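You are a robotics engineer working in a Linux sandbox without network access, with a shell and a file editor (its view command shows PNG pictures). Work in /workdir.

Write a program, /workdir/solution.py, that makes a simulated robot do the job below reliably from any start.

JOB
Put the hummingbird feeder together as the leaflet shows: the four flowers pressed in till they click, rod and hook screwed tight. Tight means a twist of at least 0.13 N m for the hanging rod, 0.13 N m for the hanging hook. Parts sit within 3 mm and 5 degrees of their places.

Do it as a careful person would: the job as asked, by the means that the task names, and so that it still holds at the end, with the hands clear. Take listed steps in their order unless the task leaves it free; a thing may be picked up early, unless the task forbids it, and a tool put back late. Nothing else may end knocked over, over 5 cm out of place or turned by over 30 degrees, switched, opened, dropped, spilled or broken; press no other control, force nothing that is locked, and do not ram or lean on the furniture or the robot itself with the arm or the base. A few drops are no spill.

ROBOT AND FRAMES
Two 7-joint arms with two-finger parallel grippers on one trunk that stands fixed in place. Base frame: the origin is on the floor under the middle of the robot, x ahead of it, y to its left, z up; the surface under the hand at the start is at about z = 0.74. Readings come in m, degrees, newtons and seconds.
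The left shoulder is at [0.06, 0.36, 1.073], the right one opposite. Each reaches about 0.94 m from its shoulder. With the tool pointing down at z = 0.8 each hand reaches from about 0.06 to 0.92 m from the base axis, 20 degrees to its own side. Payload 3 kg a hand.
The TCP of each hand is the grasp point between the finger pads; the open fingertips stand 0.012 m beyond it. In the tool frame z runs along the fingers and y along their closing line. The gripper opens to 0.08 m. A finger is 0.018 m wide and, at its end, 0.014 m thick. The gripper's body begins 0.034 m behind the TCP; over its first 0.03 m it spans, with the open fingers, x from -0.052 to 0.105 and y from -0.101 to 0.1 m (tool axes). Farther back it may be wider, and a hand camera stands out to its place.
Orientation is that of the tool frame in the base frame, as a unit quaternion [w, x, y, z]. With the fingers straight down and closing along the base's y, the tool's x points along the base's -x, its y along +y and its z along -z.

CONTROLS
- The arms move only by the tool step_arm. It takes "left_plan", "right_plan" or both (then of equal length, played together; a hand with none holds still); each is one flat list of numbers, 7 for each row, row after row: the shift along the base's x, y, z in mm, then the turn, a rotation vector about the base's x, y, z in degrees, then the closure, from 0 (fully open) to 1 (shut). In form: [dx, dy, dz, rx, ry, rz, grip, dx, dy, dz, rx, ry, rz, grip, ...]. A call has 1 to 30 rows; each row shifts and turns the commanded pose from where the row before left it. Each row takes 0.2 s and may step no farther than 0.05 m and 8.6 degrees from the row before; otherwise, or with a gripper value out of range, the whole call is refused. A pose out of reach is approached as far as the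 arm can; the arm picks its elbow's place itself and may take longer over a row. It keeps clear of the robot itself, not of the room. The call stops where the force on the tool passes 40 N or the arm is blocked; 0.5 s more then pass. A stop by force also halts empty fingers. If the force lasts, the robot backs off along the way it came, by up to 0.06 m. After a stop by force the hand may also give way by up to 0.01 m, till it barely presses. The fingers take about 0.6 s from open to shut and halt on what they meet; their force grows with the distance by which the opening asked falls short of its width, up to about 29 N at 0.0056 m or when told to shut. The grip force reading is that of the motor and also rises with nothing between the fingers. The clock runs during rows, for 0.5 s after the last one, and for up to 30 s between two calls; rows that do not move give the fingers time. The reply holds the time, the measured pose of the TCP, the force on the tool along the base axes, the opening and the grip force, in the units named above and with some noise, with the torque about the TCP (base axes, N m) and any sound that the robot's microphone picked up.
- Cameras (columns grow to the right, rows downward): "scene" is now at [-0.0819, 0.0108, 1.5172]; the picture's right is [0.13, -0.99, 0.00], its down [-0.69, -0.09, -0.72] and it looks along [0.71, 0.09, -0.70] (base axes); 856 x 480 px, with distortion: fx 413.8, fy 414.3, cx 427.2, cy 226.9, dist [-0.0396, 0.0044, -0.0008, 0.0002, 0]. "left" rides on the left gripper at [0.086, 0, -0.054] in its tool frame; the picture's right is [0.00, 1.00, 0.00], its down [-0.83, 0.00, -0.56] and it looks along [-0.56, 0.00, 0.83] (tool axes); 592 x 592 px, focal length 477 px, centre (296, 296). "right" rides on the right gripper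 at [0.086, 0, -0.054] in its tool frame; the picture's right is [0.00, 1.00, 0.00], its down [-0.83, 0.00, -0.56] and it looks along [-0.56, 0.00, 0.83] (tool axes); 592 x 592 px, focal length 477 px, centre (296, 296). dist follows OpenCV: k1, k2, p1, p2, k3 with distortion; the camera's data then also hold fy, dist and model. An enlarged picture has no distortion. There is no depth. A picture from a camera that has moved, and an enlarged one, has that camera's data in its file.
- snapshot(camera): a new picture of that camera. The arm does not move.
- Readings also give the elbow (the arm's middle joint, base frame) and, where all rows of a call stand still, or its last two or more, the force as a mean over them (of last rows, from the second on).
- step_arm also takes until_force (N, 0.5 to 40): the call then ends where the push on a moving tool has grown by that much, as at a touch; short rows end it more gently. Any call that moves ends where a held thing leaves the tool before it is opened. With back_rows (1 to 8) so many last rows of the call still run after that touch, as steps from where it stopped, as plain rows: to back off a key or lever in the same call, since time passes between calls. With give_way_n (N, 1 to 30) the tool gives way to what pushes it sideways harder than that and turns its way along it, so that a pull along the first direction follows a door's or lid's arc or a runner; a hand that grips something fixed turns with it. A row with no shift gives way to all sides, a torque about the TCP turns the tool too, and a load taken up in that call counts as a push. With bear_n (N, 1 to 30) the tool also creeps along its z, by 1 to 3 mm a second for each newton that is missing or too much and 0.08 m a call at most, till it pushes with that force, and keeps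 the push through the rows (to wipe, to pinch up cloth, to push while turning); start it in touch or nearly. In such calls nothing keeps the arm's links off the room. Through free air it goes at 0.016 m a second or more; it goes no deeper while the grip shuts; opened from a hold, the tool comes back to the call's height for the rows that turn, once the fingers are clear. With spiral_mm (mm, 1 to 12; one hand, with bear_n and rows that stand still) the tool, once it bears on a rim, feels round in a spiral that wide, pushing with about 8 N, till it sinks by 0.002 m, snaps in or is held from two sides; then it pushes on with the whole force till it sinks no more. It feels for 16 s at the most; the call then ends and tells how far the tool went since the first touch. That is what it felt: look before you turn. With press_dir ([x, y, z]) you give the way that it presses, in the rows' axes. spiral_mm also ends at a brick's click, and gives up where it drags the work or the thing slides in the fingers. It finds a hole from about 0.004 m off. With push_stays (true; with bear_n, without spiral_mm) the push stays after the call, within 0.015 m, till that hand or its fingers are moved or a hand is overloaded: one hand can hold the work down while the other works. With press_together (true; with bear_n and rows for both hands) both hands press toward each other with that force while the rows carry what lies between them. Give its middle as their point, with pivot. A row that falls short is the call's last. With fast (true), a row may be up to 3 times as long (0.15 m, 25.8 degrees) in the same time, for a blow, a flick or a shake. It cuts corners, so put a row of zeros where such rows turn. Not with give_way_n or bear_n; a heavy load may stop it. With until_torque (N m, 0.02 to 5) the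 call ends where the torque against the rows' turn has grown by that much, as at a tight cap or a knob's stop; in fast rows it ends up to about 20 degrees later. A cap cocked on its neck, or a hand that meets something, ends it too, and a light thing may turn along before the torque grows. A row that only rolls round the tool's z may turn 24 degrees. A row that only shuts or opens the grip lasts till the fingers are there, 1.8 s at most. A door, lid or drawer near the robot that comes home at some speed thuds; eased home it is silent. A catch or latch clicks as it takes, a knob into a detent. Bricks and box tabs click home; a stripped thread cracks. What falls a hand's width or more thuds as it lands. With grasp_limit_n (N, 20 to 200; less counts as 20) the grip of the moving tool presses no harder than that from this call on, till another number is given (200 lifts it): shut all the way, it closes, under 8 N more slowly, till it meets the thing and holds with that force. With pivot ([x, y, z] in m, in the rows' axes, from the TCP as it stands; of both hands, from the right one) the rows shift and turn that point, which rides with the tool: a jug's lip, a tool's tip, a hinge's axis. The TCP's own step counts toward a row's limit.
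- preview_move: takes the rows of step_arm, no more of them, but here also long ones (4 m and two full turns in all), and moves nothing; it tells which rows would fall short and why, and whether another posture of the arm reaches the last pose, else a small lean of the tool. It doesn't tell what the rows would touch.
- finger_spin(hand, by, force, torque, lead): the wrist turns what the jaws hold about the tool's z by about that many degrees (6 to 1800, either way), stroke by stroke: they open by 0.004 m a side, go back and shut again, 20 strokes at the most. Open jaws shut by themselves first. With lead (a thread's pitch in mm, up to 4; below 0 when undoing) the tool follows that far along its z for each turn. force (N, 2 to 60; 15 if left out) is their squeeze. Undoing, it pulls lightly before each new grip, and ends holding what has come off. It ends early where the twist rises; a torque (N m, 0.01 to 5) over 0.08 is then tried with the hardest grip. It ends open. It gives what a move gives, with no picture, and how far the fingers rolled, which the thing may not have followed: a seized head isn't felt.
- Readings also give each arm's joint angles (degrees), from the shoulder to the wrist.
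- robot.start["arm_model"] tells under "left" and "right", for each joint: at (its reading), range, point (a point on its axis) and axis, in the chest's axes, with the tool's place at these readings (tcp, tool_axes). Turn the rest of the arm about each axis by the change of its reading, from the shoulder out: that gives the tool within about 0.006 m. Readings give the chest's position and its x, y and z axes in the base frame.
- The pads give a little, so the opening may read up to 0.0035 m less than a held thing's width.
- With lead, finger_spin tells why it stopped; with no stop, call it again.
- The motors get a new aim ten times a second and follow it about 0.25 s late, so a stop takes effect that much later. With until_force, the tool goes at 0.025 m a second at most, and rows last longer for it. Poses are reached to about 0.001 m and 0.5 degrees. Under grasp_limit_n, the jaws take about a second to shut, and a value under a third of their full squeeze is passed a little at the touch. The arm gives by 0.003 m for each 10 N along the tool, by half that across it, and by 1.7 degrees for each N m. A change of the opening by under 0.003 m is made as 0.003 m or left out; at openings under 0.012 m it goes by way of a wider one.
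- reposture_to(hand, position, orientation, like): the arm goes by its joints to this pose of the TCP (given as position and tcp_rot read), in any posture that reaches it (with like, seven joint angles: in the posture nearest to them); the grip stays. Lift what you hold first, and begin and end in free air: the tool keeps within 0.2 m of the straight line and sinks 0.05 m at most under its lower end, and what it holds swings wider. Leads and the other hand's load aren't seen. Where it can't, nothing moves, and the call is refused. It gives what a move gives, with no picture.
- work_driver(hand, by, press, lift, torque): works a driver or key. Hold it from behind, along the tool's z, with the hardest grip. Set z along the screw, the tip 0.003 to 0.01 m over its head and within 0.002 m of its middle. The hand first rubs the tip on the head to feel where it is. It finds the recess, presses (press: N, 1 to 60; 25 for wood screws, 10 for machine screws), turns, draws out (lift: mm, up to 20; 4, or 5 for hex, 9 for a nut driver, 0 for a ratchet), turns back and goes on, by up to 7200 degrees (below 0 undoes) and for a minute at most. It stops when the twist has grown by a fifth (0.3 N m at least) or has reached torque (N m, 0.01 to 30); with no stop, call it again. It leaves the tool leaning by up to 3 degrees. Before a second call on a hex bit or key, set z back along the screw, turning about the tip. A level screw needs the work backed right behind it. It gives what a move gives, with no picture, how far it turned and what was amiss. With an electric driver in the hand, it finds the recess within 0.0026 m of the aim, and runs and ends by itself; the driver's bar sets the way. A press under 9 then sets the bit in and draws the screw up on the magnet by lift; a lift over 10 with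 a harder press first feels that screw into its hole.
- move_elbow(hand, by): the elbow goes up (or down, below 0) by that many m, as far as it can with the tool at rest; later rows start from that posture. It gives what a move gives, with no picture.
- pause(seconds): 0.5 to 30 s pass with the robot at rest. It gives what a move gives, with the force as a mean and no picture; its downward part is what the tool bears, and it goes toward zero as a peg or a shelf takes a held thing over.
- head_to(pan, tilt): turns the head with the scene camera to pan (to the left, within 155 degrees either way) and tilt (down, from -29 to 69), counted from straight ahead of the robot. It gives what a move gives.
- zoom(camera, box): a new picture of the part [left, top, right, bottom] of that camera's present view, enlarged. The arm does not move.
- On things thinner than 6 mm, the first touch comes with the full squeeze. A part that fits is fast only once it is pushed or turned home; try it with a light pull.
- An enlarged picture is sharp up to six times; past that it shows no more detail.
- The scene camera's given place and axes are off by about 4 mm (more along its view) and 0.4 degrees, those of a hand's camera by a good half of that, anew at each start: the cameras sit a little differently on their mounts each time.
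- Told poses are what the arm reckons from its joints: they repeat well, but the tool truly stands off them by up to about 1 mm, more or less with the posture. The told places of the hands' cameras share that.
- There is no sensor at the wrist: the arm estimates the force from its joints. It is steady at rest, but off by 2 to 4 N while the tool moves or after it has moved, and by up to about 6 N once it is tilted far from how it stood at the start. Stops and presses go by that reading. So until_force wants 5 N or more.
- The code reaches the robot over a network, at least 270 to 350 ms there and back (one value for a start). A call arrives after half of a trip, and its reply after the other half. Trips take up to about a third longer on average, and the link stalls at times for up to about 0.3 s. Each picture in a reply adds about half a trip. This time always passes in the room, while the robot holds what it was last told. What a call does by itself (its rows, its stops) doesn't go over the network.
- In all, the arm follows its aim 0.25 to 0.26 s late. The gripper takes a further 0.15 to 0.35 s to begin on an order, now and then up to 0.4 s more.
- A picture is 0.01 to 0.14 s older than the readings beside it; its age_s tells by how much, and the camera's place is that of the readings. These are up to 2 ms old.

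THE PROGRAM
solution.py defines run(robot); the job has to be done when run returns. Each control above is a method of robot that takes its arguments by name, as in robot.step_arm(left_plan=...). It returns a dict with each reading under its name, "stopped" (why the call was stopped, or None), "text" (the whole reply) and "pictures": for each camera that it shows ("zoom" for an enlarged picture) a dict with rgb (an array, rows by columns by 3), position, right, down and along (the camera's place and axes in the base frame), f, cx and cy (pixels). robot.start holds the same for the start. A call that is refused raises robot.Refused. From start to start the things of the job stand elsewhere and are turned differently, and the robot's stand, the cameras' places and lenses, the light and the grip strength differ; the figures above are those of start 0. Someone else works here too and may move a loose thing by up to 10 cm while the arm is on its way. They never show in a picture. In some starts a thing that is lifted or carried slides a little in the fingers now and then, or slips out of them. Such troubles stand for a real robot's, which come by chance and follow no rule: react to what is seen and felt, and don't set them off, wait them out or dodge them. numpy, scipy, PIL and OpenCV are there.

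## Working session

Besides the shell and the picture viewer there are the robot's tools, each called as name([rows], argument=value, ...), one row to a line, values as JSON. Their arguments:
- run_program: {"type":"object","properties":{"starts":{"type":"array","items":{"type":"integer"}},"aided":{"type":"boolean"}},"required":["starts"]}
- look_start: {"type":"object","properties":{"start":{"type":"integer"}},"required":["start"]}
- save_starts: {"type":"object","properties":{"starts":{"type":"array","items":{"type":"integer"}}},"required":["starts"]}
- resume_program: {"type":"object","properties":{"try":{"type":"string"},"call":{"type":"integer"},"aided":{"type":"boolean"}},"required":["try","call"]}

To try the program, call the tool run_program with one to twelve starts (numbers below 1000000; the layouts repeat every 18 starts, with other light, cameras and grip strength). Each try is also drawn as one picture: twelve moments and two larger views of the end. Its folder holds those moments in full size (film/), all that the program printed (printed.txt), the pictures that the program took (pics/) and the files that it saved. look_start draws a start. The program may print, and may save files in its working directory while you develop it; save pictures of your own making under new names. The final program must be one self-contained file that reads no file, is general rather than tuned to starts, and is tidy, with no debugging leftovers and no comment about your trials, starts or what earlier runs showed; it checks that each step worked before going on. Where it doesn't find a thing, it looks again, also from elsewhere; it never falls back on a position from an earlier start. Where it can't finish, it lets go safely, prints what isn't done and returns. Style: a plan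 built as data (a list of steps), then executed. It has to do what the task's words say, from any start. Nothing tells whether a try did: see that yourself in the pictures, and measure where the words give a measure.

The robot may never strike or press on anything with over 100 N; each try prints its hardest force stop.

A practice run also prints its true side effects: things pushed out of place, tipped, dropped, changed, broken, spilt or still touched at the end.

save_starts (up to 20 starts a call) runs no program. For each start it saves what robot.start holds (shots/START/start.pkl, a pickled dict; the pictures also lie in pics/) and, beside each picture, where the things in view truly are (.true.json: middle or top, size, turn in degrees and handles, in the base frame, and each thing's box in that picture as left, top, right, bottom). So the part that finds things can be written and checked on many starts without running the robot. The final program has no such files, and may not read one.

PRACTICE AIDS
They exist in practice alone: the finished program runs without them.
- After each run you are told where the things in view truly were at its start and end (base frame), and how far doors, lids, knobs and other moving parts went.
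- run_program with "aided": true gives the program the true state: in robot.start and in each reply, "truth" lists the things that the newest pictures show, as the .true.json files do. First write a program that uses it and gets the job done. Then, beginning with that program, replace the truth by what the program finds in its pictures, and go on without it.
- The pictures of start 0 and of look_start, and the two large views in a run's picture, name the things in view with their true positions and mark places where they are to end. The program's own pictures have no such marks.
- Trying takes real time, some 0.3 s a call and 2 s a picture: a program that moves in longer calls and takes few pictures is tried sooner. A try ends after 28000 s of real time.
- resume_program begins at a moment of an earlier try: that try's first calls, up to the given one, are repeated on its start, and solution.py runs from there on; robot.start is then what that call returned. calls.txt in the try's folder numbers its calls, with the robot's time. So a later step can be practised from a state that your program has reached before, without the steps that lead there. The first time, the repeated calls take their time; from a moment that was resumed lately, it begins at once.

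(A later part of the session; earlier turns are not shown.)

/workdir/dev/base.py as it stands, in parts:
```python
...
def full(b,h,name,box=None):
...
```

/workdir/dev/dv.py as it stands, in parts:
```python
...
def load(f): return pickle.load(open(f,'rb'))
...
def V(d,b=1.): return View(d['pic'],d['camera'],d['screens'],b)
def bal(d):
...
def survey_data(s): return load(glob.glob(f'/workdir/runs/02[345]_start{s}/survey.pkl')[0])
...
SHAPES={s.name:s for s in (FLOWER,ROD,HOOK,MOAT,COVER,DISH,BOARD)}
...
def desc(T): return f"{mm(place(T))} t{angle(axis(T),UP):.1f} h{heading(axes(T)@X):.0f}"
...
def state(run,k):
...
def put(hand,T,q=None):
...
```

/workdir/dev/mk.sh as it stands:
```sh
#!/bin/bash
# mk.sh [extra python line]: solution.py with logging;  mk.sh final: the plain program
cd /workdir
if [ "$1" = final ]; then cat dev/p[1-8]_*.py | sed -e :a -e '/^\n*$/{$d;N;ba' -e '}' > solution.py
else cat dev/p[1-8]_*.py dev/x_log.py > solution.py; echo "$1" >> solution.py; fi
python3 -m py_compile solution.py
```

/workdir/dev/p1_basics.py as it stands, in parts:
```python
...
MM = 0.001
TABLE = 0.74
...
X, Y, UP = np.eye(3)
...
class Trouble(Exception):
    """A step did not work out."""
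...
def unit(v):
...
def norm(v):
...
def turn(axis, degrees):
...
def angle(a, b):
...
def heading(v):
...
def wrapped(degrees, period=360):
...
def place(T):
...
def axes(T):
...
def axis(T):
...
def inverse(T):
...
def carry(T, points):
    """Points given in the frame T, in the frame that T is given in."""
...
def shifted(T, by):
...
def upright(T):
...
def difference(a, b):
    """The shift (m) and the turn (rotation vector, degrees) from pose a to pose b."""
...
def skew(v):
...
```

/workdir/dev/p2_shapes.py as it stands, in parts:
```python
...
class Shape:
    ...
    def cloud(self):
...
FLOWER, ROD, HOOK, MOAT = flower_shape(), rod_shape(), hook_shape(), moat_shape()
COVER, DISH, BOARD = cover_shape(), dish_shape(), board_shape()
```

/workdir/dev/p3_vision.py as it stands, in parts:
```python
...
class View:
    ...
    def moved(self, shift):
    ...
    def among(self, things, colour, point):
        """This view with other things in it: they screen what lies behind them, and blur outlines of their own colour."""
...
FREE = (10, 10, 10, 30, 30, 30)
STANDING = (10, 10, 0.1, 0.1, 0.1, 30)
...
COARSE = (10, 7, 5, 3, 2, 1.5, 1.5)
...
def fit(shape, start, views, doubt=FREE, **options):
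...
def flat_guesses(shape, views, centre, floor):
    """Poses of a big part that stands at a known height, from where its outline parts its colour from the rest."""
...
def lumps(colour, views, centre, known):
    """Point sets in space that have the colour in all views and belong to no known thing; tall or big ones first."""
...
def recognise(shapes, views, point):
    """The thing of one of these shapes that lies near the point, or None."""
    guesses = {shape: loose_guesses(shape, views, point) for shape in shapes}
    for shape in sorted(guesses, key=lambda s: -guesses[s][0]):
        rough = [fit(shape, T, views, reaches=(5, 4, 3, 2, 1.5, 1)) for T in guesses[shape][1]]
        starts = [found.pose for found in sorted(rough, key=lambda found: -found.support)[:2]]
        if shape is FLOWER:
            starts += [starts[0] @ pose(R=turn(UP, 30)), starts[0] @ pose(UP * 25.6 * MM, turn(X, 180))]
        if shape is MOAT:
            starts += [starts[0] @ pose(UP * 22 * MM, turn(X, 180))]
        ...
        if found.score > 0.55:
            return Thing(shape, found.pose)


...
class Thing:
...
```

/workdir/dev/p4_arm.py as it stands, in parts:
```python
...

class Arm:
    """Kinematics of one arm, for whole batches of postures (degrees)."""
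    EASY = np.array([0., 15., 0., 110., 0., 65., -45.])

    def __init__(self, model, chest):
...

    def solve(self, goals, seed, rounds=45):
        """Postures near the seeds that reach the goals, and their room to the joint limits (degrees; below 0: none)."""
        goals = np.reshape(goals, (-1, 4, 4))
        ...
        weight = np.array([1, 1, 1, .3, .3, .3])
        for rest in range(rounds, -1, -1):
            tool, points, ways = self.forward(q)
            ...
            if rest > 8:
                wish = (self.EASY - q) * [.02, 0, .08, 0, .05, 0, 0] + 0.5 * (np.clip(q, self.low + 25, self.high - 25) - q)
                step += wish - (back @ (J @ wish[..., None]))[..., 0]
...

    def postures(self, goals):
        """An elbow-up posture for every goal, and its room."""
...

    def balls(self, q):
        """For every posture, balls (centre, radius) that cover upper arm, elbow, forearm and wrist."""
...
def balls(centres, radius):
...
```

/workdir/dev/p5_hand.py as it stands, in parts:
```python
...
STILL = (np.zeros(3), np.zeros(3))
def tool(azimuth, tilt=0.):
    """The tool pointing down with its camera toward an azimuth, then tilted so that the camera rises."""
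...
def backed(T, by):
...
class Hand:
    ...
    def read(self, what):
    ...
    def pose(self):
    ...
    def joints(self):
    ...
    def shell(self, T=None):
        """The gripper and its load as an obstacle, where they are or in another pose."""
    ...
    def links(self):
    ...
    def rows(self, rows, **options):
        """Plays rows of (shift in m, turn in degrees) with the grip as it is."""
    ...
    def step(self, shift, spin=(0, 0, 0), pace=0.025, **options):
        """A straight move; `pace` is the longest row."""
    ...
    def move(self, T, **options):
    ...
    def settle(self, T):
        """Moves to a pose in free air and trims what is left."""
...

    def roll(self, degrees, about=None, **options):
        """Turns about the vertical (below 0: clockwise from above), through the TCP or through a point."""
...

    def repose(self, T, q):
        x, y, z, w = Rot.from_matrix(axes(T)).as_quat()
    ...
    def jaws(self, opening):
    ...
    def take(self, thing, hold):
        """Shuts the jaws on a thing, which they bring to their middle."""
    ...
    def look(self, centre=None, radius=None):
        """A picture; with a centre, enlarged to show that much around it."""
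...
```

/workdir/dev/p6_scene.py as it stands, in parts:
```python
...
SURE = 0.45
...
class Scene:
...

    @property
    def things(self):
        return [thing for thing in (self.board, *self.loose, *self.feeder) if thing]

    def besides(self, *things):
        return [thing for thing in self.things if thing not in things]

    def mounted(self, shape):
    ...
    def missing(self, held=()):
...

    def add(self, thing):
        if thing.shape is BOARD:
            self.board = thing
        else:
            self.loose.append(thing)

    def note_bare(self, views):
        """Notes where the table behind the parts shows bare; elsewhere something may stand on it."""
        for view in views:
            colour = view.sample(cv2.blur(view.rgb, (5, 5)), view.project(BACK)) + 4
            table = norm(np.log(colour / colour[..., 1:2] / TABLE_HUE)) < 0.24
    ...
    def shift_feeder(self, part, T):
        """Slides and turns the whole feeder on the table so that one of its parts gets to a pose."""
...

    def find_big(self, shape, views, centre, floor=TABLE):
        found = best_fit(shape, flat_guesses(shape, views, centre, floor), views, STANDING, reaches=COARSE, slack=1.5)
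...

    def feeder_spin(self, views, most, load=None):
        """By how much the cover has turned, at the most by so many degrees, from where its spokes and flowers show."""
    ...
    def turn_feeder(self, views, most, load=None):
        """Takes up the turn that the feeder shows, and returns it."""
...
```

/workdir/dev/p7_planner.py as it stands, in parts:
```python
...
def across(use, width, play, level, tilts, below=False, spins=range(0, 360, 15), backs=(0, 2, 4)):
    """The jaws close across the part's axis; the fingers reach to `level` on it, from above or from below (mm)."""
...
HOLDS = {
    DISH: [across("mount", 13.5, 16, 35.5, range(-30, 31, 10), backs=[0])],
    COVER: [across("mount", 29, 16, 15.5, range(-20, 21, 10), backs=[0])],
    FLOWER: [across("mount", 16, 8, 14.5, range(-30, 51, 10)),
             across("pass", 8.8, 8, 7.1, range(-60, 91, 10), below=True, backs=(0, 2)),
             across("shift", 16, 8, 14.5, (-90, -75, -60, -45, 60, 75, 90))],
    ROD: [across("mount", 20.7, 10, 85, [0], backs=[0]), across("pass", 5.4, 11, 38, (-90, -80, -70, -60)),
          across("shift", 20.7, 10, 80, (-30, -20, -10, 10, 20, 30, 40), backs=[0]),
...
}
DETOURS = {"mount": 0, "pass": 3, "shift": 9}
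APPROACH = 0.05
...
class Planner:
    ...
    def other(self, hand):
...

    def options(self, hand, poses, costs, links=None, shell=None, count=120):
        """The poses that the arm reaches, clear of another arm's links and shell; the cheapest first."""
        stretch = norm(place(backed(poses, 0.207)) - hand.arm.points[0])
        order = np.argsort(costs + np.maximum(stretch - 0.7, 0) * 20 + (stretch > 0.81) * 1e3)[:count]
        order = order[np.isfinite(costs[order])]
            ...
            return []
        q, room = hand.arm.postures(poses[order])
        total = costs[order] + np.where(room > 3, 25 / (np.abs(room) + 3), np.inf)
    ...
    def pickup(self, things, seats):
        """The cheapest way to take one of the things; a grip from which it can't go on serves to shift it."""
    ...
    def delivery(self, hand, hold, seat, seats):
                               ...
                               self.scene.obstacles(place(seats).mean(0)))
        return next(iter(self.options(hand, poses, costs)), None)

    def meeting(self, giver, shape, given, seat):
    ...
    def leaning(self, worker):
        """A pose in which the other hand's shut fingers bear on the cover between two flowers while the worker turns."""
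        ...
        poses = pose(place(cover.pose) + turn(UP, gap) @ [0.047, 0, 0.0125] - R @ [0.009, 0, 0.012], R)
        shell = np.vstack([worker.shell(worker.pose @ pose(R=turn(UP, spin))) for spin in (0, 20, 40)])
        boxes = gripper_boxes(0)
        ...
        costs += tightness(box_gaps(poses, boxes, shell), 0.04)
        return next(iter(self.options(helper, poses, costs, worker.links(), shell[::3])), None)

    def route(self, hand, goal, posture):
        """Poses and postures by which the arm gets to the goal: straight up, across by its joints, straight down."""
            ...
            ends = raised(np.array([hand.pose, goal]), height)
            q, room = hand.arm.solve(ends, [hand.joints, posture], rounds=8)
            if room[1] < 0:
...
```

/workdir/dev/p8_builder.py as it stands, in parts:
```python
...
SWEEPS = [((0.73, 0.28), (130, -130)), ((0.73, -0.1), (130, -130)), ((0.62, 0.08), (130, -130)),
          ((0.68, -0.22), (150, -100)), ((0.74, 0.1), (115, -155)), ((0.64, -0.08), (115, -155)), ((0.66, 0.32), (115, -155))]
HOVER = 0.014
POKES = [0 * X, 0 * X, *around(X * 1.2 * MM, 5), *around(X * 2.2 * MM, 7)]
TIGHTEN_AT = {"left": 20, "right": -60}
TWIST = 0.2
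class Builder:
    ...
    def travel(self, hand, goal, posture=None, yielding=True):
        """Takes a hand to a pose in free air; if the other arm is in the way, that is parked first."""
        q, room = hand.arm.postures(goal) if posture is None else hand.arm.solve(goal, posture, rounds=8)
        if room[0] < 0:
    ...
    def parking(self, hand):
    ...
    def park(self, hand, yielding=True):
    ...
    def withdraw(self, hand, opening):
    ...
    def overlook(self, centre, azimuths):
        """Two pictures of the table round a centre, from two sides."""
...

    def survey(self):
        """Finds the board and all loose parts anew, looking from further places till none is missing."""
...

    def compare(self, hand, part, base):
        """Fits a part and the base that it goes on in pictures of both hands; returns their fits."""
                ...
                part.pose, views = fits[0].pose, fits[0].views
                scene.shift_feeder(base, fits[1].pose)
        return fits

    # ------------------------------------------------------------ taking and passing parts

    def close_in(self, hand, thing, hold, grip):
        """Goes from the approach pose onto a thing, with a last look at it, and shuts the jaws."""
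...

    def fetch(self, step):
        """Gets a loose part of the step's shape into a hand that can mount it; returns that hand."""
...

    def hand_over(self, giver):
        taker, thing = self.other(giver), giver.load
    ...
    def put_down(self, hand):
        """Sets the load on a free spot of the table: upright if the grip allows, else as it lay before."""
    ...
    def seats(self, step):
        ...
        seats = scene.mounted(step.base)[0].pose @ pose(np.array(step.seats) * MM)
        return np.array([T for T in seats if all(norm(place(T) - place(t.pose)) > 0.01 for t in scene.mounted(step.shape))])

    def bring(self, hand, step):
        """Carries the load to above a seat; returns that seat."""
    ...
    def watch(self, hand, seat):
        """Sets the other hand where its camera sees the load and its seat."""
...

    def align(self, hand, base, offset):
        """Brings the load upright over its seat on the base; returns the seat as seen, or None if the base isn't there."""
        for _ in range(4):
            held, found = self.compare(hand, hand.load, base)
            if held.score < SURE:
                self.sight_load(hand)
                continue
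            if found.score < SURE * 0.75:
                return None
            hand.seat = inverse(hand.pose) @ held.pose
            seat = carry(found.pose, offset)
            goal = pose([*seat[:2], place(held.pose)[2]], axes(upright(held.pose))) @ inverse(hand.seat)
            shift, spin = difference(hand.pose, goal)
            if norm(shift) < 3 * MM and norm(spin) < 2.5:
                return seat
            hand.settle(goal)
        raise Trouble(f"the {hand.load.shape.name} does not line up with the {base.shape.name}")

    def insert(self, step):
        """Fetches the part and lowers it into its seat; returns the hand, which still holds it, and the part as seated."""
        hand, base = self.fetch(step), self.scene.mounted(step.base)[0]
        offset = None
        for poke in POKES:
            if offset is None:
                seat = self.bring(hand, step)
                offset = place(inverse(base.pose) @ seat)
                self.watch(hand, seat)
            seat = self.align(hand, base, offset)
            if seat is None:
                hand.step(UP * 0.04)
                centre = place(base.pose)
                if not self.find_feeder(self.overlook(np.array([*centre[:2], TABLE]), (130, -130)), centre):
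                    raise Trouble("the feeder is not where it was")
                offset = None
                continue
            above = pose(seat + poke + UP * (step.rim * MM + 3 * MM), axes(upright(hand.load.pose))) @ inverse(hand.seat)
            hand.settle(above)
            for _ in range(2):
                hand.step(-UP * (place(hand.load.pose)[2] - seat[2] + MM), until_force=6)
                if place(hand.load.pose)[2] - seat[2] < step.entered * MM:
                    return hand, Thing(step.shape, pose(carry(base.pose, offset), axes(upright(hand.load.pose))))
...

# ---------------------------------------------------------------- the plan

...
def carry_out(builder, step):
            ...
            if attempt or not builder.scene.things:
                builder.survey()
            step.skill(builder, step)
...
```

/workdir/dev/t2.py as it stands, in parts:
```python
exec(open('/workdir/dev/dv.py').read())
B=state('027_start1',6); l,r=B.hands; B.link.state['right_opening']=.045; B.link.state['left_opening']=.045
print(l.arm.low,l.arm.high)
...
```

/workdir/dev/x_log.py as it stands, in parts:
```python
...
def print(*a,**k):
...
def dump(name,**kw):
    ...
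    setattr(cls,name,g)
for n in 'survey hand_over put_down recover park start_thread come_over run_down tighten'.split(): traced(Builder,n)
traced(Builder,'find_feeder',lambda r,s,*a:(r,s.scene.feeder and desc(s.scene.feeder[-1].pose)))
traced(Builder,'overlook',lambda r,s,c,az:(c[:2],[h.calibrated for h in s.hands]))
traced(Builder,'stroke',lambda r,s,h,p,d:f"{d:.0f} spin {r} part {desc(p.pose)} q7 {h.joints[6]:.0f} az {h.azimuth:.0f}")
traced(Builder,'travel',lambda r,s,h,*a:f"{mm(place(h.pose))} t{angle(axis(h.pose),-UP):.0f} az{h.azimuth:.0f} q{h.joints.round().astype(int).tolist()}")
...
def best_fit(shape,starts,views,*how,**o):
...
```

View /workdir/v.png

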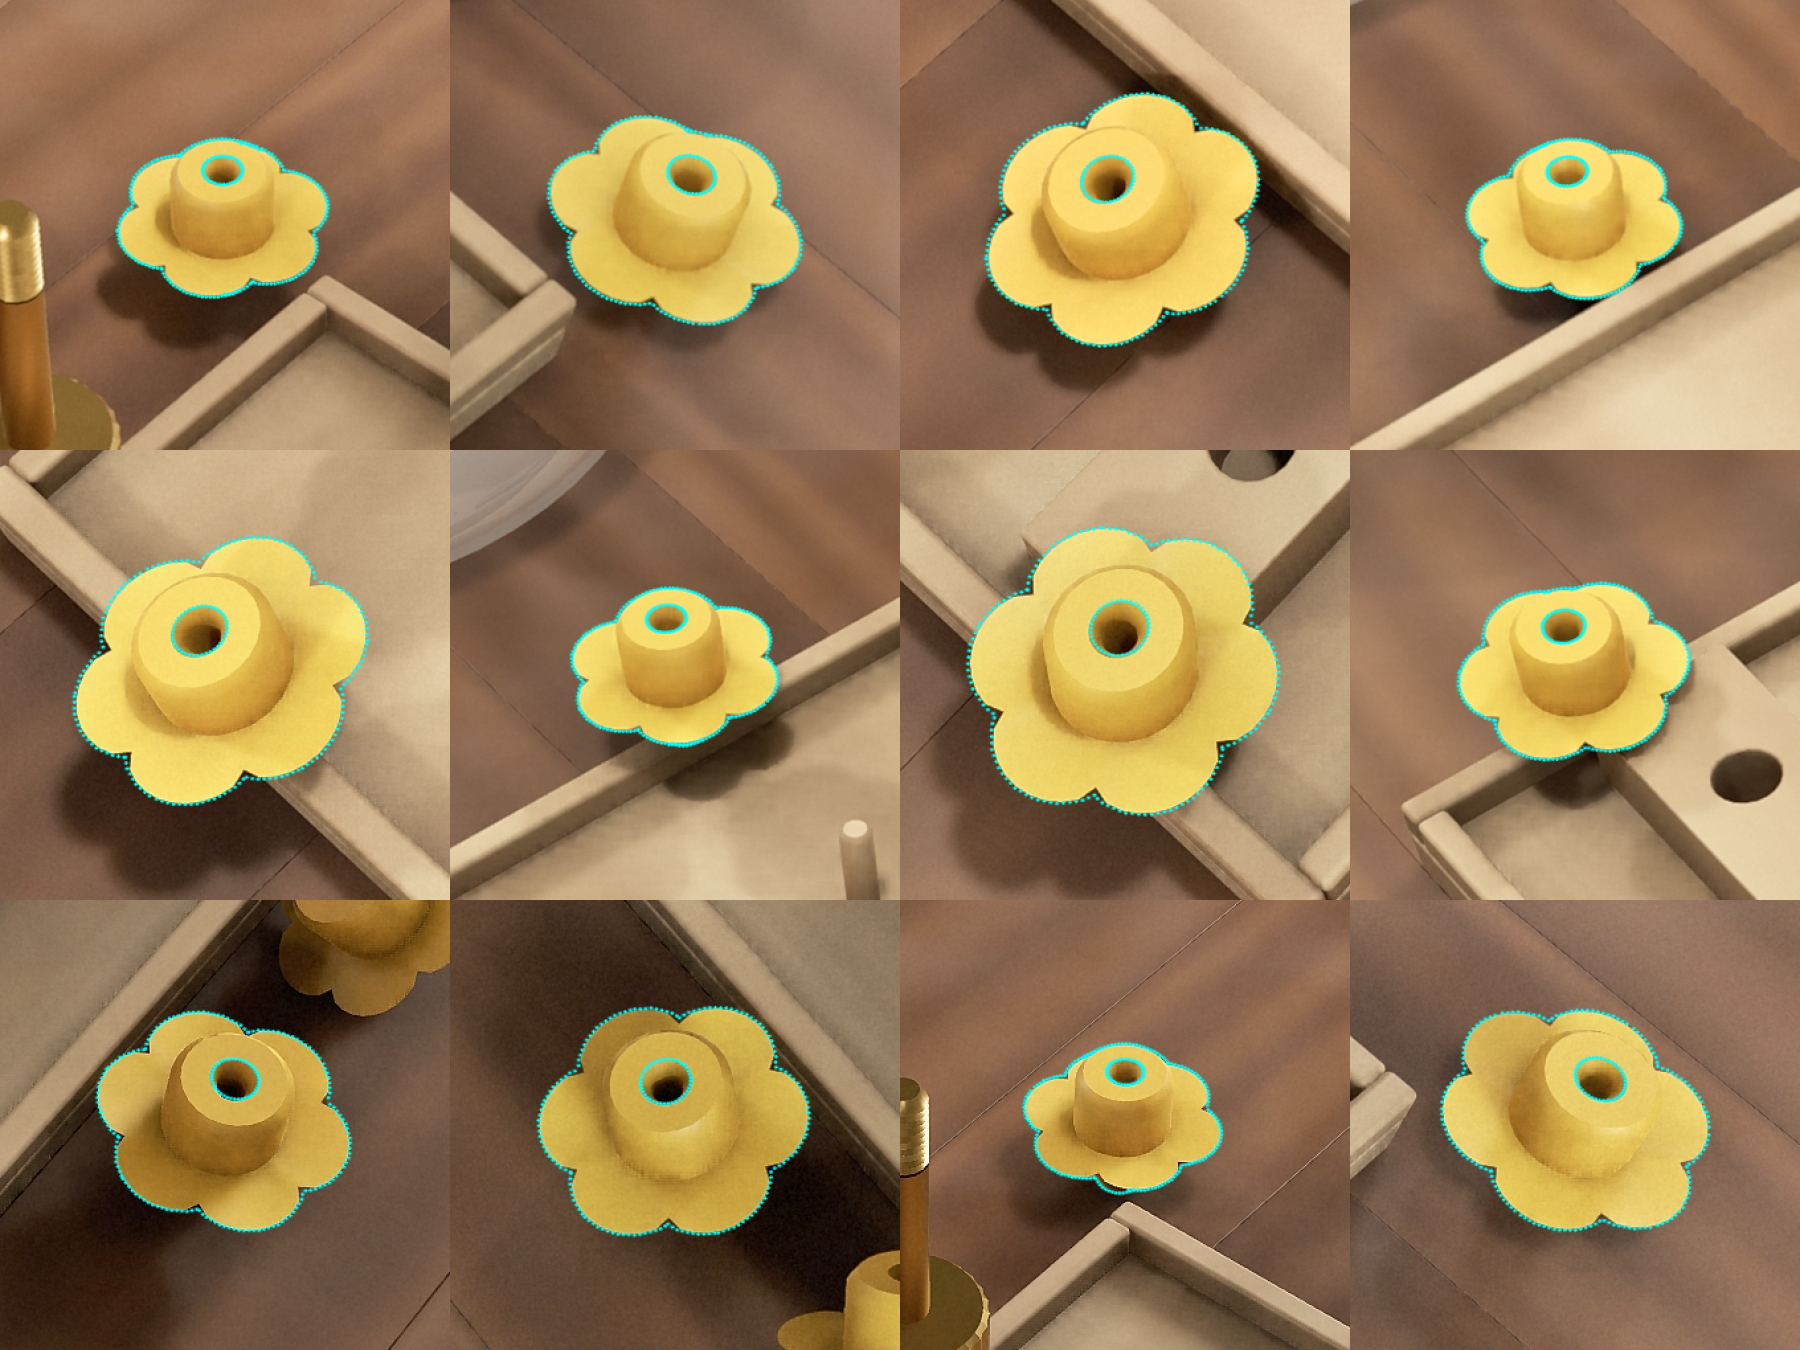

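```bash
cd /workdir; export OMP_NUM_THREADS=1 OPENBLAS_NUM_THREADS=1; cat > dev/sub.py <<'E'
def sub(f,a,b,n=1):
    f='/workdir/dev/'+f; s=open(f).read(); assert s.count(a)>=1,(f,a); assert n==0 or s.count(a)==n,(f,a,s.count(a)); open(f,'w').write(s.replace(a,b))
def between(f,a,b,new):
    f='/workdir/dev/'+f; s=open(f).read(); i=s.index(a); j=s.index(b,i) if b else len(s); open(f,'w').write(s[:i]+new+s[j:])
E
python3 - <<'E'
exec(open('dev/sub.py').read())
sub('p3_vision.py','''            return Thing(shape, found.pose)
''','''            return Thing(shape, crossing(found, views))


def crossing(found, views):
    """A fitted pose, moved to where the lines of sight from the unmoved cameras cross."""
    sideways = [-np.linalg.matrix_power(skew(unit(place(found.pose) - view.eye)), 2) for view in views]
    misses = [part @ (view.eye - moved.eye) for part, view, moved in zip(sideways, views, found.views)]
    return shifted(found.pose, np.linalg.solve(sum(sideways), sum(misses)))
''')
E
cat > dev/t.py <<'E'
exec(open('/workdir/dev/dv.py').read())
for s in map(int,sys.argv[1:]):
    SS=survey_data(s); S=SS[0]; b=[bal(w) for w in SS[0]['wide']]; things=[Thing(SHAPES[n],T) for n,T in load(f'dev/world{s}.pkl')[0]]; out=f'{s:2d}'
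    for t in things[3:]:
        tr,zz=min(S['zooms'],key=lambda z:norm(z[0]['centre']-t.middle)); Z=[V(z,k).among([x for x in things if x is not t],t.shape.colour,t.middle) for z,k in zip(zz,b)]
        t.pose=crossing(fit(t.shape,t.pose,Z),Z)
        c=t.cloud; low=c[np.argmin(c[:,2])]; bb=carry(inverse(things[0].pose),low); inside=np.all(np.abs(bb[:2])<[.108,.078])
        out+=f" | {t.shape.name[:2]}{tr['tilt']:3.0f} {'B' if inside else 'T'} {(low[2]-TABLE)/MM-8*inside:5.1f}"
    print(out,flush=True)
    pickle.dump(([(k.shape.name,k.pose) for k in things],[]),open(f'dev/world{s}.pkl','wb'))
E
python3 dev/t.py 0 1 2 3 4 5 6 7 8 > a.txt & python3 dev/t.py 9 10 11 12 13 14 15 16 17 > b.txt; wait; cat a.txt b.txt
```

```text
 0 | ro  0 B  -0.9 | ho 91 B  -1.5 | fl180 T  -0.9 | fl 42 T  -1.1 | fl 42 T  -2.0 | fl122 T  -2.2 | mo  0 T  -0.4
 1 | ro  0 B  -1.2 | fl  0 T  -1.5 | fl  0 T  -1.6 | fl122 T  -3.2 | ho  0 B  -1.7 | fl 42 T  -2.0 | mo  0 B  -0.4
 2 | ro  0 B   0.4 | fl 42 T  -0.1 | ho 99 B   0.2 | fl 42 T  -0.3 | fl 51 B   0.8 | fl 42 T  -0.4 | mo  0 T   1.4
 3 | ro  0 B  -1.6 | fl180 T  -2.3 | fl 42 T  -1.3 | fl 42 B  -1.9 | ho 98 B  -2.2 | fl 42 T  -1.1 | mo  0 B  -1.1
 4 | ro  0 B  -0.8 | fl 42 B  -0.9 | fl  0 T  -0.7 | fl 42 B  -1.2 | fl 42 T  -1.0 | ho 90 B  -1.3 | mo  0 T  -0.0
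 5 | ro  0 B  -1.6 | fl  0 T  -1.6 | fl180 T  -1.9 | fl  0 T  -1.9 | fl 42 B  -2.1 | ho 98 B  -1.8 | mo  0 T  -1.1
 6 | ro  0 B   0.1 | fl180 T  -0.5 | fl 42 T  -0.6 | ho 98 B  -0.3 | fl 41 B  -0.2 | fl122 T  -1.6 | mo  0 B   0.7
 7 | ro  0 B   1.8 | fl  0 T   2.1 | fl  0 T   1.2 | fl  0 T   1.2 | fl  0 T   2.0 | ho 84 T   1.9 | mo  0 T   2.9
 8 | ro  0 B  -1.6 | fl  0 B  -1.9 | fl  0 T  -1.6 | fl 42 B  -2.0 | fl122 T  -3.0 | ho 98 T  -2.1 | mo  0 B  -0.9
 9 | ro  0 B  -0.3 | fl 42 B  -1.0 | fl  0 T  -0.6 | fl180 T  -0.5 | fl 42 T  -0.8 | ho100 T  -1.0 | mo  0 T   0.1
10 | ro  0 B   1.0 | fl  0 B   6.6 | fl  0 T   0.6 | fl  0 T   1.4 | fl 42 B   0.8 | ho 94 T   1.4 | mo  0 T   1.9
11 | ro  0 B  -0.8 | fl  0 B  -0.7 | fl180 T  -1.1 | fl  0 T  -0.4 | fl180 T  -1.8 | ho 84 T  -1.3 | mo  0 T  -0.5
12 | ro  0 B   0.9 | fl  0 B   7.2 | fl  7 B   6.7 | fl180 T   0.0 | fl122 T  -1.9 | ho 86 T   0.5 | mo  0 T   2.1
13 | ro  0 B   1.2 | fl  0 T  14.6 | fl  0 T   1.2 | fl  0 T   0.6 | fl180 T   0.5 | ho 84 T   1.5 | mo  0 B   1.9
14 | ro  0 B  -0.3 | fl  0 T   0.5 | fl180 T  -0.6 | fl180 T   0.3 | fl 42 B  -0.6 | ho  0 B   0.0 | mo  0 B   0.7
15 | ro  0 B  -0.5 | fl  0 B   2.3 | fl  0 T  -1.2 | fl180 T  -1.4 | fl  0 T  -0.7 | ho  0 B  -1.1 | mo  0 B   0.2
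16 | ro  0 B   1.3 | fl  0 B   0.9 | fl  0 T   1.5 | fl  0 T   2.0 | fl180 T   1.4 | ho 98 B   1.4 | mo  0 B   2.0
17 | ro  0 B  -0.4 | fl 30 B  -0.7 | fl  0 B  -0.7 | fl  0 T  -0.9 | fl 42 T  -0.9 | ho 98 T  -0.5 | mo  0 B   0.2
```

```bash
cd /workdir; export OMP_NUM_THREADS=1 OPENBLAS_NUM_THREADS=1; python3 - <<'E'
exec(open('dev/sub.py').read())
# ---------------- arm
sub('p4_arm.py','''class Arm:
    """Kinematics of one arm, for whole batches of postures (degrees)."""
    EASY = np.array([0., 15., 0., 110., 0., 65., -45.])
''','''ELBOW_UP = np.array([0., 15., 0., 110., 0., 65., -45.])
ELBOW_OUT = np.array([-45., 75., 65., 115., -45., 40., -70.])


class Arm:
    """Kinematics of one arm, for whole batches of postures (degrees)."""
''')
sub('p4_arm.py','def solve(self, goals, seed, rounds=45):','def solve(self, goals, seed, style=None):')
sub('p4_arm.py','''        """Postures near the seeds that reach the goals, and their room to the joint limits (degrees; below 0: none)."""''',
'''        """Postures near the seeds or the style that reach the goals, and their room to the joint limits (below 0: none)."""''')
sub('p4_arm.py','for rest in range(rounds, -1, -1):','for rest in range(8 if style is None else 45, -1, -1):')
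sub('p4_arm.py','(self.EASY - q)','(style - q)')
between('p4_arm.py','    def postures(','    def balls(','''    def postures(self, goals, style=ELBOW_UP):
        """A posture in that style for every goal, and its room."""
        goals = np.reshape(goals, (-1, 4, 4))
        best, room = np.tile(style, (len(goals), 1)), np.full(len(goals), -1.)
        for roll in (-45., -150., 60.):
            todo = np.flatnonzero(room < 20)
            if len(todo):
                q, new = self.solve(goals[todo], np.r_[style[:6], roll], style)
                better = new > room[todo]
                best[todo[better]], room[todo[better]] = q[better], new[better]
        return best, room

    def spare(self, q):
        """How far the wrist can still turn the tool clockwise."""
        return self.high[6] - q[6] if self.ways[6] @ axis(self.tool) > 0 else q[6] - self.low[6]

''')
# ---------------- hand
sub('p5_hand.py','''    @property
    def azimuth(self):''','''    @property
    def spare(self):
        return self.arm.spare(self.joints)

    @property
    def azimuth(self):''')
between('p5_hand.py','    def roll(','    def repose(','''    def roll(self, degrees, about=None, rise=0., **options):
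        """Turns about the tool's axis, or about the vertical through a point (below 0: clockwise from above)."""
        count = int(np.ceil(abs(degrees) / (23 if about is None else 8))) or 1
        arm = 0 * X if about is None else place(self.pose) - about
        shifts = np.diff(turn(UP, np.linspace(0, degrees, count + 1)) @ arm, axis=0)
        way = UP if about is not None else -axis(self.pose)
        lift = [(UP * rise, 0 * X)] if rise else []
        return self.rows(lift + [(shift, way * degrees / count) for shift in shifts] + [STILL], **options)

''')
# ---------------- scene
between('p6_scene.py','    def add(','    def note_bare','''    def add(self, thing):
        """Notes a thing; one seen at about the height of the table or of the board's floor rests right on it."""
        gap = min(thing.cloud[:, 2].min() - np.array([TABLE, TABLE + 8 * MM]), key=abs)
        thing.pose = shifted(thing.pose, -UP * gap * (abs(gap) < 3.3 * MM))
        if thing.shape is BOARD:
            self.board = thing
        else:
            self.loose.append(thing)

''')
between('p6_scene.py','    def find_big(','    def feeder_spin','''    def find_big(self, shape, views, centre, floor=TABLE, doubt=STANDING):
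        found = best_fit(shape, flat_guesses(shape, views, centre, floor), views, doubt, reaches=COARSE, slack=1.5)
        return found.pose if found.score > (0.38 if shape is BOARD else 0.55) else None

    def find_cover(self, views, centre):
        """The cover's pose, on the table or else on top of something."""
        found = self.find_big(COVER, views, centre)
        for height in (0.028, 0.012, 0.044):
            if found is None:
                found = self.find_big(COVER, views, centre, TABLE + height, FREE)
        return found

''')
# ---------------- planner
sub('p7_planner.py','across("mount", 20.7, 10, 85, [0], backs=[0])','across("mount", 20.7, 10, 86, [0], backs=[0])')
sub('p7_planner.py','''DETOURS = {''','''TURNING = (HOLDS[ROD][0], HOLDS[HOOK][0])
DETOURS = {''')
sub('p7_planner.py','def options(self, hand, poses, costs, links=None, shell=None, count=120):','def options(self, hand, poses, costs, links=None, shell=None, style=ELBOW_UP):')
sub('p7_planner.py','1e3)[:count]','1e3)[:120]')
sub('p7_planner.py','hand.arm.postures(poses[order])','hand.arm.postures(poses[order], style)')
sub('p7_planner.py','''        return next(iter(self.options(hand, poses, costs)), None)
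''','''        return min(self.options(hand, poses, costs), default=None,
                   key=lambda option: option.cost + (hold in TURNING) * max(240 - hand.arm.spare(option.posture), 0) / 25)
''')
sub('p7_planner.py','for spin in (0, 20, 40)])','for spin in (0, 15, 30)])')
sub('p7_planner.py','worker.links(), shell[::3])), None)','worker.links(), shell[::3], ELBOW_OUT)), None)')
sub('p7_planner.py','[hand.joints, posture], rounds=8)','[hand.joints, posture])')
# ---------------- builder
sub('p8_builder.py','hand.arm.solve(goal, posture, rounds=8)','hand.arm.solve(goal, posture)')
sub('p8_builder.py','TIGHTEN_AT = {"left": 20, "right": -60}','TIGHTEN_AT = {"left": 130, "right": -70}')
between('p8_builder.py','    def survey(self):','    def compare(','''    def survey(self, step):
        """Finds the board and all loose parts anew, also on the step's seats, from further places till none is missing."""
        scene = self.scene
        sweeps = SWEEPS[1:] + SWEEPS[:1] if scene.mounted(COVER) else SWEEPS
        before, scene.board, scene.loose = scene.besides(*scene.feeder), None, []
        scene.unseen = before
        for centre, azimuths in sweeps:
            centre = np.array([*centre, TABLE])
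            try:
                views = self.overlook(centre, azimuths)
            except Trouble:
                continue
            self.find_feeder(views, centre)
            for shape in {DISH, COVER, BOARD}.intersection(scene.missing()):
                found = scene.find_cover(views, centre) if shape is COVER else scene.find_big(shape, views, centre)
                if found is not None and abs(place(found)[1] - centre[1]) < 0.24:
                    scene.add(Thing(shape, found))
            if scene.board or centre[1] < 0.2:
                self.find_small(views, centre, carry(self.seats(step), step.shape.middle) if step.base else [])
            scene.note_bare(views)
            if not scene.missing():
                break
        scene.unseen = []

    def find_small(self, views, centre, likely):
        """Looks closely at every lump of a missing part's colour, then at the likely points."""
        scene = self.scene
        for colour in ("yellow", "red"):
            tried = []
            while shapes := {shape for shape in scene.missing() if shape.colour == colour and shape is not COVER}:
                middles = [(lump.min(0) + lump.max(0)) / 2 for lump in lumps(colour, views, centre, scene.things)]
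                point = next((p for p in (*middles, *likely) if all(norm(p - q) > 0.015 for q in tried)), None)
                if point is None:
                    break
                tried.append(point)
                radius = max(shape.radius for shape in shapes) + 0.025
                thing = recognise(shapes, [hand.look(point, radius).among(scene.things, colour, point) for hand in self.hands], point)
                if thing and all(norm(thing.middle - known.middle) > 0.01 for known in scene.things if known.shape is thing.shape):
                    scene.add(thing)

    def find_feeder(self, views, centre, load=None):
        """Takes up the feeder's place and turn from pictures in which it may have moved; tells whether it showed."""
        scene = self.scene
        if not scene.feeder:
            return False
        base = (scene.mounted(COVER) or scene.feeder)[0]
        found = scene.find_big(base.shape, views, centre, place(base.pose)[2])
        if found is None:
            return False
        scene.shift_feeder(base, pose(place(found), axes(base.pose)))
        if base.shape is COVER:
            scene.turn_feeder(views, 180, load)
        return True

    def sight(self, hand, thing, doubt, starts=None):
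        """Brings a thing's pose up to date from the hand's own camera, close by."""
        view = hand.look(thing.middle, thing.shape.radius + 0.012)
        view = view.among(self.scene.besides(thing), thing.shape.colour, thing.middle)
        starts = starts or [shifted(thing.pose, axes(view.camera) @ way * 4 * MM) for way in (0 * X, X, -X, Y, -Y)]
        found = best_fit(thing.shape, starts, [view], doubt, slack=0.05)
        if found.score < SURE:
            raise Trouble(f"the {thing.shape.name} is not where it should be")
        thing.pose = found.pose

    def sight_load(self, hand):
        """Finds how the load sits in the fingers, in which it may have slid or swung."""
        moves = [pose(np.array([x, 0, z]) * MM, turn(Y, spin)) for x, z, spin in
                 ((0, 0, 0), (0, 0, 15), (0, 0, -15), (0, 5, 0), (4, 0, 0), (-4, 0, 0), (0, 3, 35), (0, 3, -35))]
        self.sight(hand, hand.load, (2, 2, 2, 10, 10, 10), [hand.pose @ move @ hand.seat for move in moves])
        hand.seat = inverse(hand.pose) @ hand.load.pose

''')
sub('p8_builder.py','''                scene.shift_feeder(base, fits[1].pose)
''','''                scene.shift_feeder(base, fits[1].pose)
                if base.shape is COVER:
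                    scene.turn_feeder(views, 45, part)
''')
between('p8_builder.py','    def fetch(','    def hand_over','''    def grasp(self, things, step):
        """Takes hold of one of the things where it lies; returns how."""
        way = self.planner.pickup(things, self.seats(step))
        if way is None:
            raise Trouble(f"no {step.shape.name} is in sight and within reach")
        way.hand.jaws(way.hold.opening)
        self.travel(way.hand, backed(way.thing.pose @ way.grip, APPROACH), way.posture)
        self.close_in(way.hand, way.thing, way.hold, way.grip)
        self.scene.loose.remove(way.thing)
        return way

    def fetch(self, step):
        """Gets a loose part of the step's shape into a hand that can mount it; returns that hand."""
        for _ in range(3):
            way = self.grasp([thing for thing in self.scene.loose if thing.shape is step.shape], step)
            way.hand.step(UP * 0.05, pace=0.008)
            if step.base:
                self.sight_load(way.hand)
            if way.use != "shift":
                return way.hand if way.use == "mount" else self.hand_over(way.hand)
            self.put_down(way.hand)
            self.survey(step)
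        raise Trouble(f"the {step.shape.name} offers no grip by which to mount it")

''')
between('p8_builder.py','    def align(','# ---------------------------------------------------------------- the plan','''    def align(self, hand, base, offset):
        """Brings the load upright over its seat on the base; returns the seat as seen, or None if that isn't near."""
        for _ in range(4):
            held, found = self.compare(hand, hand.load, base)
            if held.score < SURE:
                self.sight_load(hand)
                continue
            hand.seat, seat = inverse(hand.pose) @ held.pose, carry(found.pose, offset)
            if found.score < SURE * 0.75 or norm((seat - place(held.pose))[:2]) > 0.015:
                return None
            goal = pose([*seat[:2], place(held.pose)[2]], axes(upright(held.pose))) @ inverse(hand.seat)
            shift, spin = difference(hand.pose, goal)
            if norm(shift) < 3 * MM and norm(spin) < 2.5:
                return seat
            hand.settle(goal)
        raise Trouble(f"the {hand.load.shape.name} does not line up with the {base.shape.name}")

    def regain_feeder(self, hand):
        """Looks for the feeder, with the load kept in the hand."""
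        hand.step(UP * 0.04)
        x, y, _ = place(self.scene.feeder[0].pose)
        for centre, azimuths in (((max(x, 0.62), y), (130, -130)), *SWEEPS[:4]):
            centre = np.array([*centre, TABLE])
            if self.find_feeder(self.overlook(centre, azimuths), centre, hand.load):
                return
        raise Trouble("the feeder is not where it was")

    def seated(self, thing, step, height):
        """Whether a thing stands upright on one of the step's seats, at the most so many mm too high."""
        gaps = place(thing.pose) - place(self.seats(step))
        return (thing.shape is step.shape and angle(axis(thing.pose), UP) < 5
                and np.any((norm(gaps[:, :2]) < 6 * MM) & (gaps[:, 2] < height * MM)))

    def insert(self, step):
        """Gets the part into its seat; returns the hand, which still holds it, and the part as it will be when home."""
        for thing in self.scene.loose:
            if self.seated(thing, step, step.entered + 2):
                return self.grasp([thing], step).hand, self.homed(thing, step)
        hand, base = self.fetch(step), self.scene.mounted(step.base)[0]
        offset = None
        for poke in POKES:
            if offset is None:
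                seat = self.bring(hand, step)
                offset = place(inverse(base.pose) @ seat)
                self.watch(hand, seat)
            seat = self.align(hand, base, offset)
            if seat is None:
                self.regain_feeder(hand)
                offset = None
                continue
            above = pose(seat + poke + UP * (step.rim * MM + 3 * MM), axes(upright(hand.load.pose))) @ inverse(hand.seat)
            hand.move(shifted(above, UP * 2 * MM), until_force=10)
            if norm(place(above) - place(hand.pose)) > 5 * MM:
                raise Trouble(f"the {step.shape.name} met something above its place")
            hand.settle(above)
            for _ in range(2):
                hand.step(-UP * (place(hand.load.pose)[2] - seat[2] + MM), until_force=6)
                if place(hand.load.pose)[2] - seat[2] < step.entered * MM:
                    return hand, self.homed(hand.load, step)
            hand.move(shifted(above, UP * (HOVER - 3 * MM)))
        raise Trouble(f"the {step.shape.name} does not go onto the {step.base.name}")

    def homed(self, thing, step):
        """The thing as it is when it is home in the nearest seat."""
        seats = place(self.seats(step))
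        return Thing(thing.shape, pose(seats[np.argmin(norm(seats - place(thing.pose)))], axes(upright(thing.pose))))

    def leave(self, hand, part, step):
        """Lets go of a part and checks that it stays in its seat."""
        self.withdraw(hand, hand.hold.opening)
        seen = Thing(part.shape, part.pose)
        self.sight(hand, seen, (2, 2, 2, 3, 3, 8))
        if not self.seated(seen, step, 2.2):
            raise Trouble(f"the {part.shape.name} does not sit in its place")
        self.scene.feeder.append(self.homed(seen, step))

    def set_out(self, step):
        """Sets the dish where both hands can work on it."""
        hand = self.fetch(step)
        dish, seat = hand.load, self.bring(hand, step)
        hand.step(-UP * (place(dish.pose)[2] - TABLE + 2 * MM), until_force=6)
        self.withdraw(hand, hand.hold.opening)
        dish.pose = seat
        self.sight(hand, dish, STANDING)
        self.scene.feeder.append(dish)

    def set_on(self, step):
        """Lays a part on its seat."""
        self.leave(*self.insert(step), step)

    def press_in(self, step):
        """Presses a part into its seat till it clicks; one that was in already stays silent under the hardest push."""
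        self.link.heard = ""
        hand, part = self.insert(step)
        for force in (18, 26, 35):
            hand.step(-UP * 0.02, pace=0.002, until_force=force)
            if "snap" in self.link.heard or "click" in self.link.heard:
                self.scene.feeder.append(part)
                return self.withdraw(hand, hand.hold.opening)
        self.leave(hand, part, step)

    # ------------------------------------------------------------ screwing

    def screw_on(self, step):
        if not self.scene.mounted(step.shape):
            self.start_thread(self.insert(step)[0])
        part = self.scene.mounted(step.shape)[0]
        hand = self.come_over(part)
        for _ in range(3):
            self.run_down(hand, part, step)
            if self.tighten(hand, part, step):
                return
        raise Trouble(f"the {step.shape.name} does not get tight")

    def start_thread(self, hand):
        """Turns the part as far as the wrist goes, so that its thread takes before it is let go."""
        part = hand.load
        self.park(self.other(hand), False)
        hand.roll(-np.clip(hand.spare - 15, 5, 230), about=place(part.pose), bear_n=7, press_dir=[0, 0, -1])
        self.scene.feeder.append(part)
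        self.withdraw(hand, LOOSE)

    def come_over(self, part):
        """Sets the hand that has most room there round a part on the feeder, with open jaws."""
        poses = upright(part.pose) @ HOLDS[part.shape][0].grips
        found = [(option.cost + (hand.name == "left") * 1.5 + abs(hand.arm.spare(option.posture) - 250) / 100, hand, option)
                 for hand in self.hands for option in self.planner.options(hand, poses, np.zeros(len(poses)))]
        if not found:
            raise Trouble(f"the {part.shape.name} is out of reach")
        _, hand, best = min(found, key=lambda entry: entry[0])
        self.park(self.other(hand))
        hand.jaws(LOOSE)
        self.travel(hand, backed(best.pose, APPROACH), best.posture)
        self.sight_screw(hand, part)
        hand.move(shifted(self.screw_grip(hand, part), UP * 5 * MM), until_force=9)
        if norm(place(hand.pose) - place(self.screw_grip(hand, part))) > 0.012:
            raise Trouble(f"the {hand.name} hand met something short of the {part.shape.name}")
        return hand

    def screw_grip(self, hand, part):
        """The upright grip on a part that is nearest to the hand's pose."""
        spin = wrapped(heading(axes(part.pose) @ X) - hand.azimuth, 180) if part.shape.repeat else 0
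        return pose(carry(part.pose, place(HOLDS[part.shape][0].grips[0])), tool(hand.azimuth + spin))

    def sight_screw(self, hand, part):
        """Checks that a part stands on its thread; returns by how much the feeder has turned since the last look."""
        scene, cover = self.scene, self.scene.mounted(COVER)[0]
        try:
            self.sight(hand, part, (2, 2, 1, 1, 1, 8), [part.pose @ pose(R=turn(UP, spin)) for spin in (0, -15, 15)])
        except Trouble:
            scene.feeder.remove(part)
            raise
        seen = upright(part.pose)
        scene.shift_feeder(cover, pose(place(seen), axes(cover.pose)))
        spin = scene.turn_feeder([hand.look()], 45)
        part.pose = seen
        return spin

    def stroke(self, hand, part, degrees, push, back=180):
        """One turn of the part with a light push, then a turn back with open jaws and a look."""
        hand.move(self.screw_grip(hand, part))
        hand.take(part, HOLDS[part.shape][0])
        hand.roll(-degrees, bear_n=push)
        hand.jaws(LOOSE)
        hand.roll(back, rise=8 * MM)
        return self.sight_screw(hand, part)

    def run_down(self, hand, part, step):
        """Screws the part down till it is at its seat and the whole feeder turns along with it."""
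        push = 7
        for _ in range(26):
            spin = self.stroke(hand, part, 225 if hand.spare > 240 else min(135, hand.spare - 12), push)
            if abs(spin) > 8 and self.seated(part, step, 1.6):
                return
            push = min(push + 4 * (abs(spin) > 8), 19)
        raise Trouble(f"the {part.shape.name} does not come down on its thread")

    def tighten(self, hand, part, step):
        """Twists the seated part while the other hand holds the feeder down; tells whether the twist was felt."""
        helper = self.other(hand)
        self.stroke(hand, part, max(wrapped(hand.azimuth - TIGHTEN_AT[hand.name] - 90) + 90, 10), 7, back=0)
        hand.settle(self.screw_grip(hand, part))
        lean = self.planner.leaning(hand)
        if lean is None:
            return False
        helper.jaws(0)
        self.travel(helper, backed(shifted(lean.pose, UP * 8 * MM), 0.07), lean.posture, yielding=False)
        helper.move(shifted(lean.pose, UP * 8 * MM), until_force=10)
        helper.step(-UP * 0.014, until_force=5)
        helper.rows([STILL] * 4, bear_n=25, push_stays=True, press_dir=[0, 0, -1])
        for degrees in (step.past, 8, 8):
            hand.take(part, HOLDS[part.shape][0])
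            hand.rows([(0 * X, -UP * degrees / 6)] * 6)
            twist = hand.twist()
            hand.jaws(LOOSE)
            twist -= hand.twist()
            if twist > TWIST:
                break
        helper.step(UP * 0.012)
        self.withdraw(helper, 0)
        self.park(helper, False)
        if twist > TWIST:
            self.withdraw(hand, LOOSE)
        return twist > TWIST


''')
sub('p8_builder.py','HOVER = 0.014\n','HOVER = 0.014\nLOOSE = 0.045\n')
sub('p8_builder.py','builder.survey()','builder.survey(step)')
sub('p8_builder.py','''        return np.array([T for T in seats if all(norm(place(T) - place(t.pose)) > 0.01 for t in scene.mounted(step.shape))])''',
'''        return np.array([T for T in seats if all(norm(place(T) - place(t.pose)) > 0.01 for t in scene.mounted(FLOWER))])''')
# ---------------- log
sub('x_log.py',"lambda r,s,h,p,d:f\"{d:.0f} spin {r} part {desc(p.pose)} q7 {h.joints[6]:.0f} az {h.azimuth:.0f}\"","lambda r,s,h,p,d,f:f\"{d:.0f} push {f} spin {r} part {desc(p.pose)} spare {h.spare:.0f} az {h.azimuth:.0f}\"")
sub('x_log.py',"'survey hand_over put_down recover park start_thread come_over run_down tighten'","'survey hand_over put_down recover park start_thread come_over run_down tighten regain_feeder leave'")
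E
dev/mk.sh ""; python3 - <<'E'
exec(open('/workdir/dev/dv.py').read())
import time
B=state('027_start1',6); l,r=B.hands; B.link.state['right_opening']=.045; B.link.state['left_opening']=.045
sc=B.scene; cv=sc.mounted(COVER)[0]; rod=[t for t in sc.loose if t.shape is ROD][0]; sc.loose.remove(rod); rod.pose=cv.pose@pose(UP*.024); sc.feeder.append(rod)
for xy in ((.555,.14),(.6,.18),(.555,.26),(.555,.04),(.65,.14)):
  for w,h in ((r,l),(l,r)):
    out=f'{xy} {w.name:5}'
    for yaw in (0,22,45,67):
        sc.shift_feeder(cv,pose([*xy,0],turn(UP,yaw))); put(w,pose([*xy,.89],tool(TIGHTEN_AT[w.name]))); put(h,B.parking(h))
        o=B.planner.leaning(w)
        if o:
            B.link.state[h.name+'_opening']=0; g=backed(shifted(o.pose,UP*8*MM),.07); q,room=h.arm.solve(g,o.posture); rt=B.planner.route(h,g,q[0])
            out+=f" | {o.cost:.1f} az{heading(axes(o.pose)@X):.0f} low{(h.arm.balls(o.posture)[0]@[0,0,1,-1]).min():.2f} {'route' if rt else 'NOROUTE'}"
        else: out+=' | None'
    print(out,round(w.spare))
E
```

```text
(0.555, 0.14) right | 4.2 az85 low0.82 NOROUTE | 3.5 az87 low0.82 NOROUTE | 2.1 az90 low0.82 NOROUTE | 2.6 az92 low0.81 NOROUTE 180
(0.555, 0.14) left  | 5.1 az-65 low0.83 route | 4.8 az-83 low0.81 NOROUTE | 3.2 az-70 low0.82 route | 3.5 az-68 low0.82 route 185
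(0.6, 0.18) right | 4.0 az95 low0.81 NOROUTE | 3.7 az97 low0.82 NOROUTE | 2.3 az90 low0.82 NOROUTE | 2.2 az92 low0.82 NOROUTE 181
(0.6, 0.18) left  | 6.7 az-75 low0.81 NOROUTE | 4.3 az-83 low0.81 NOROUTE | 3.6 az-80 low0.81 route | 4.4 az-68 low0.83 route 179
(0.555, 0.26) right | 4.0 az105 low0.81 NOROUTE | 5.0 az77 low0.84 NOROUTE | 3.3 az100 low0.82 NOROUTE | 2.8 az102 low0.82 NOROUTE 176
(0.555, 0.26) left  | 5.3 az-65 low0.83 route | 4.6 az-83 low0.81 route | 3.0 az-80 low0.81 route | 3.5 az-78 low0.81 route 171
(0.555, 0.04) right | 4.3 az75 low0.82 NOROUTE | 2.3 az87 low0.81 NOROUTE | 2.3 az80 low0.82 NOROUTE | 3.1 az82 low0.81 NOROUTE 187
(0.555, 0.04) left  | 6.6 az-75 low0.82 NOROUTE | 4.6 az-83 low0.81 NOROUTE | 3.6 az-80 low0.81 NOROUTE | 4.0 az-68 low0.83 NOROUTE 194
(0.65, 0.14) right | 4.0 az95 low0.81 NOROUTE | 3.8 az97 low0.82 NOROUTE | 2.4 az90 low0.82 NOROUTE | 2.2 az92 low0.82 route 187
(0.65, 0.14) left  | 7.3 az-85 low0.81 NOROUTE | 4.8 az-83 low0.81 NOROUTE | 6.1 az-70 low0.83 route | 6.7 az-78 low0.82 route 181
```

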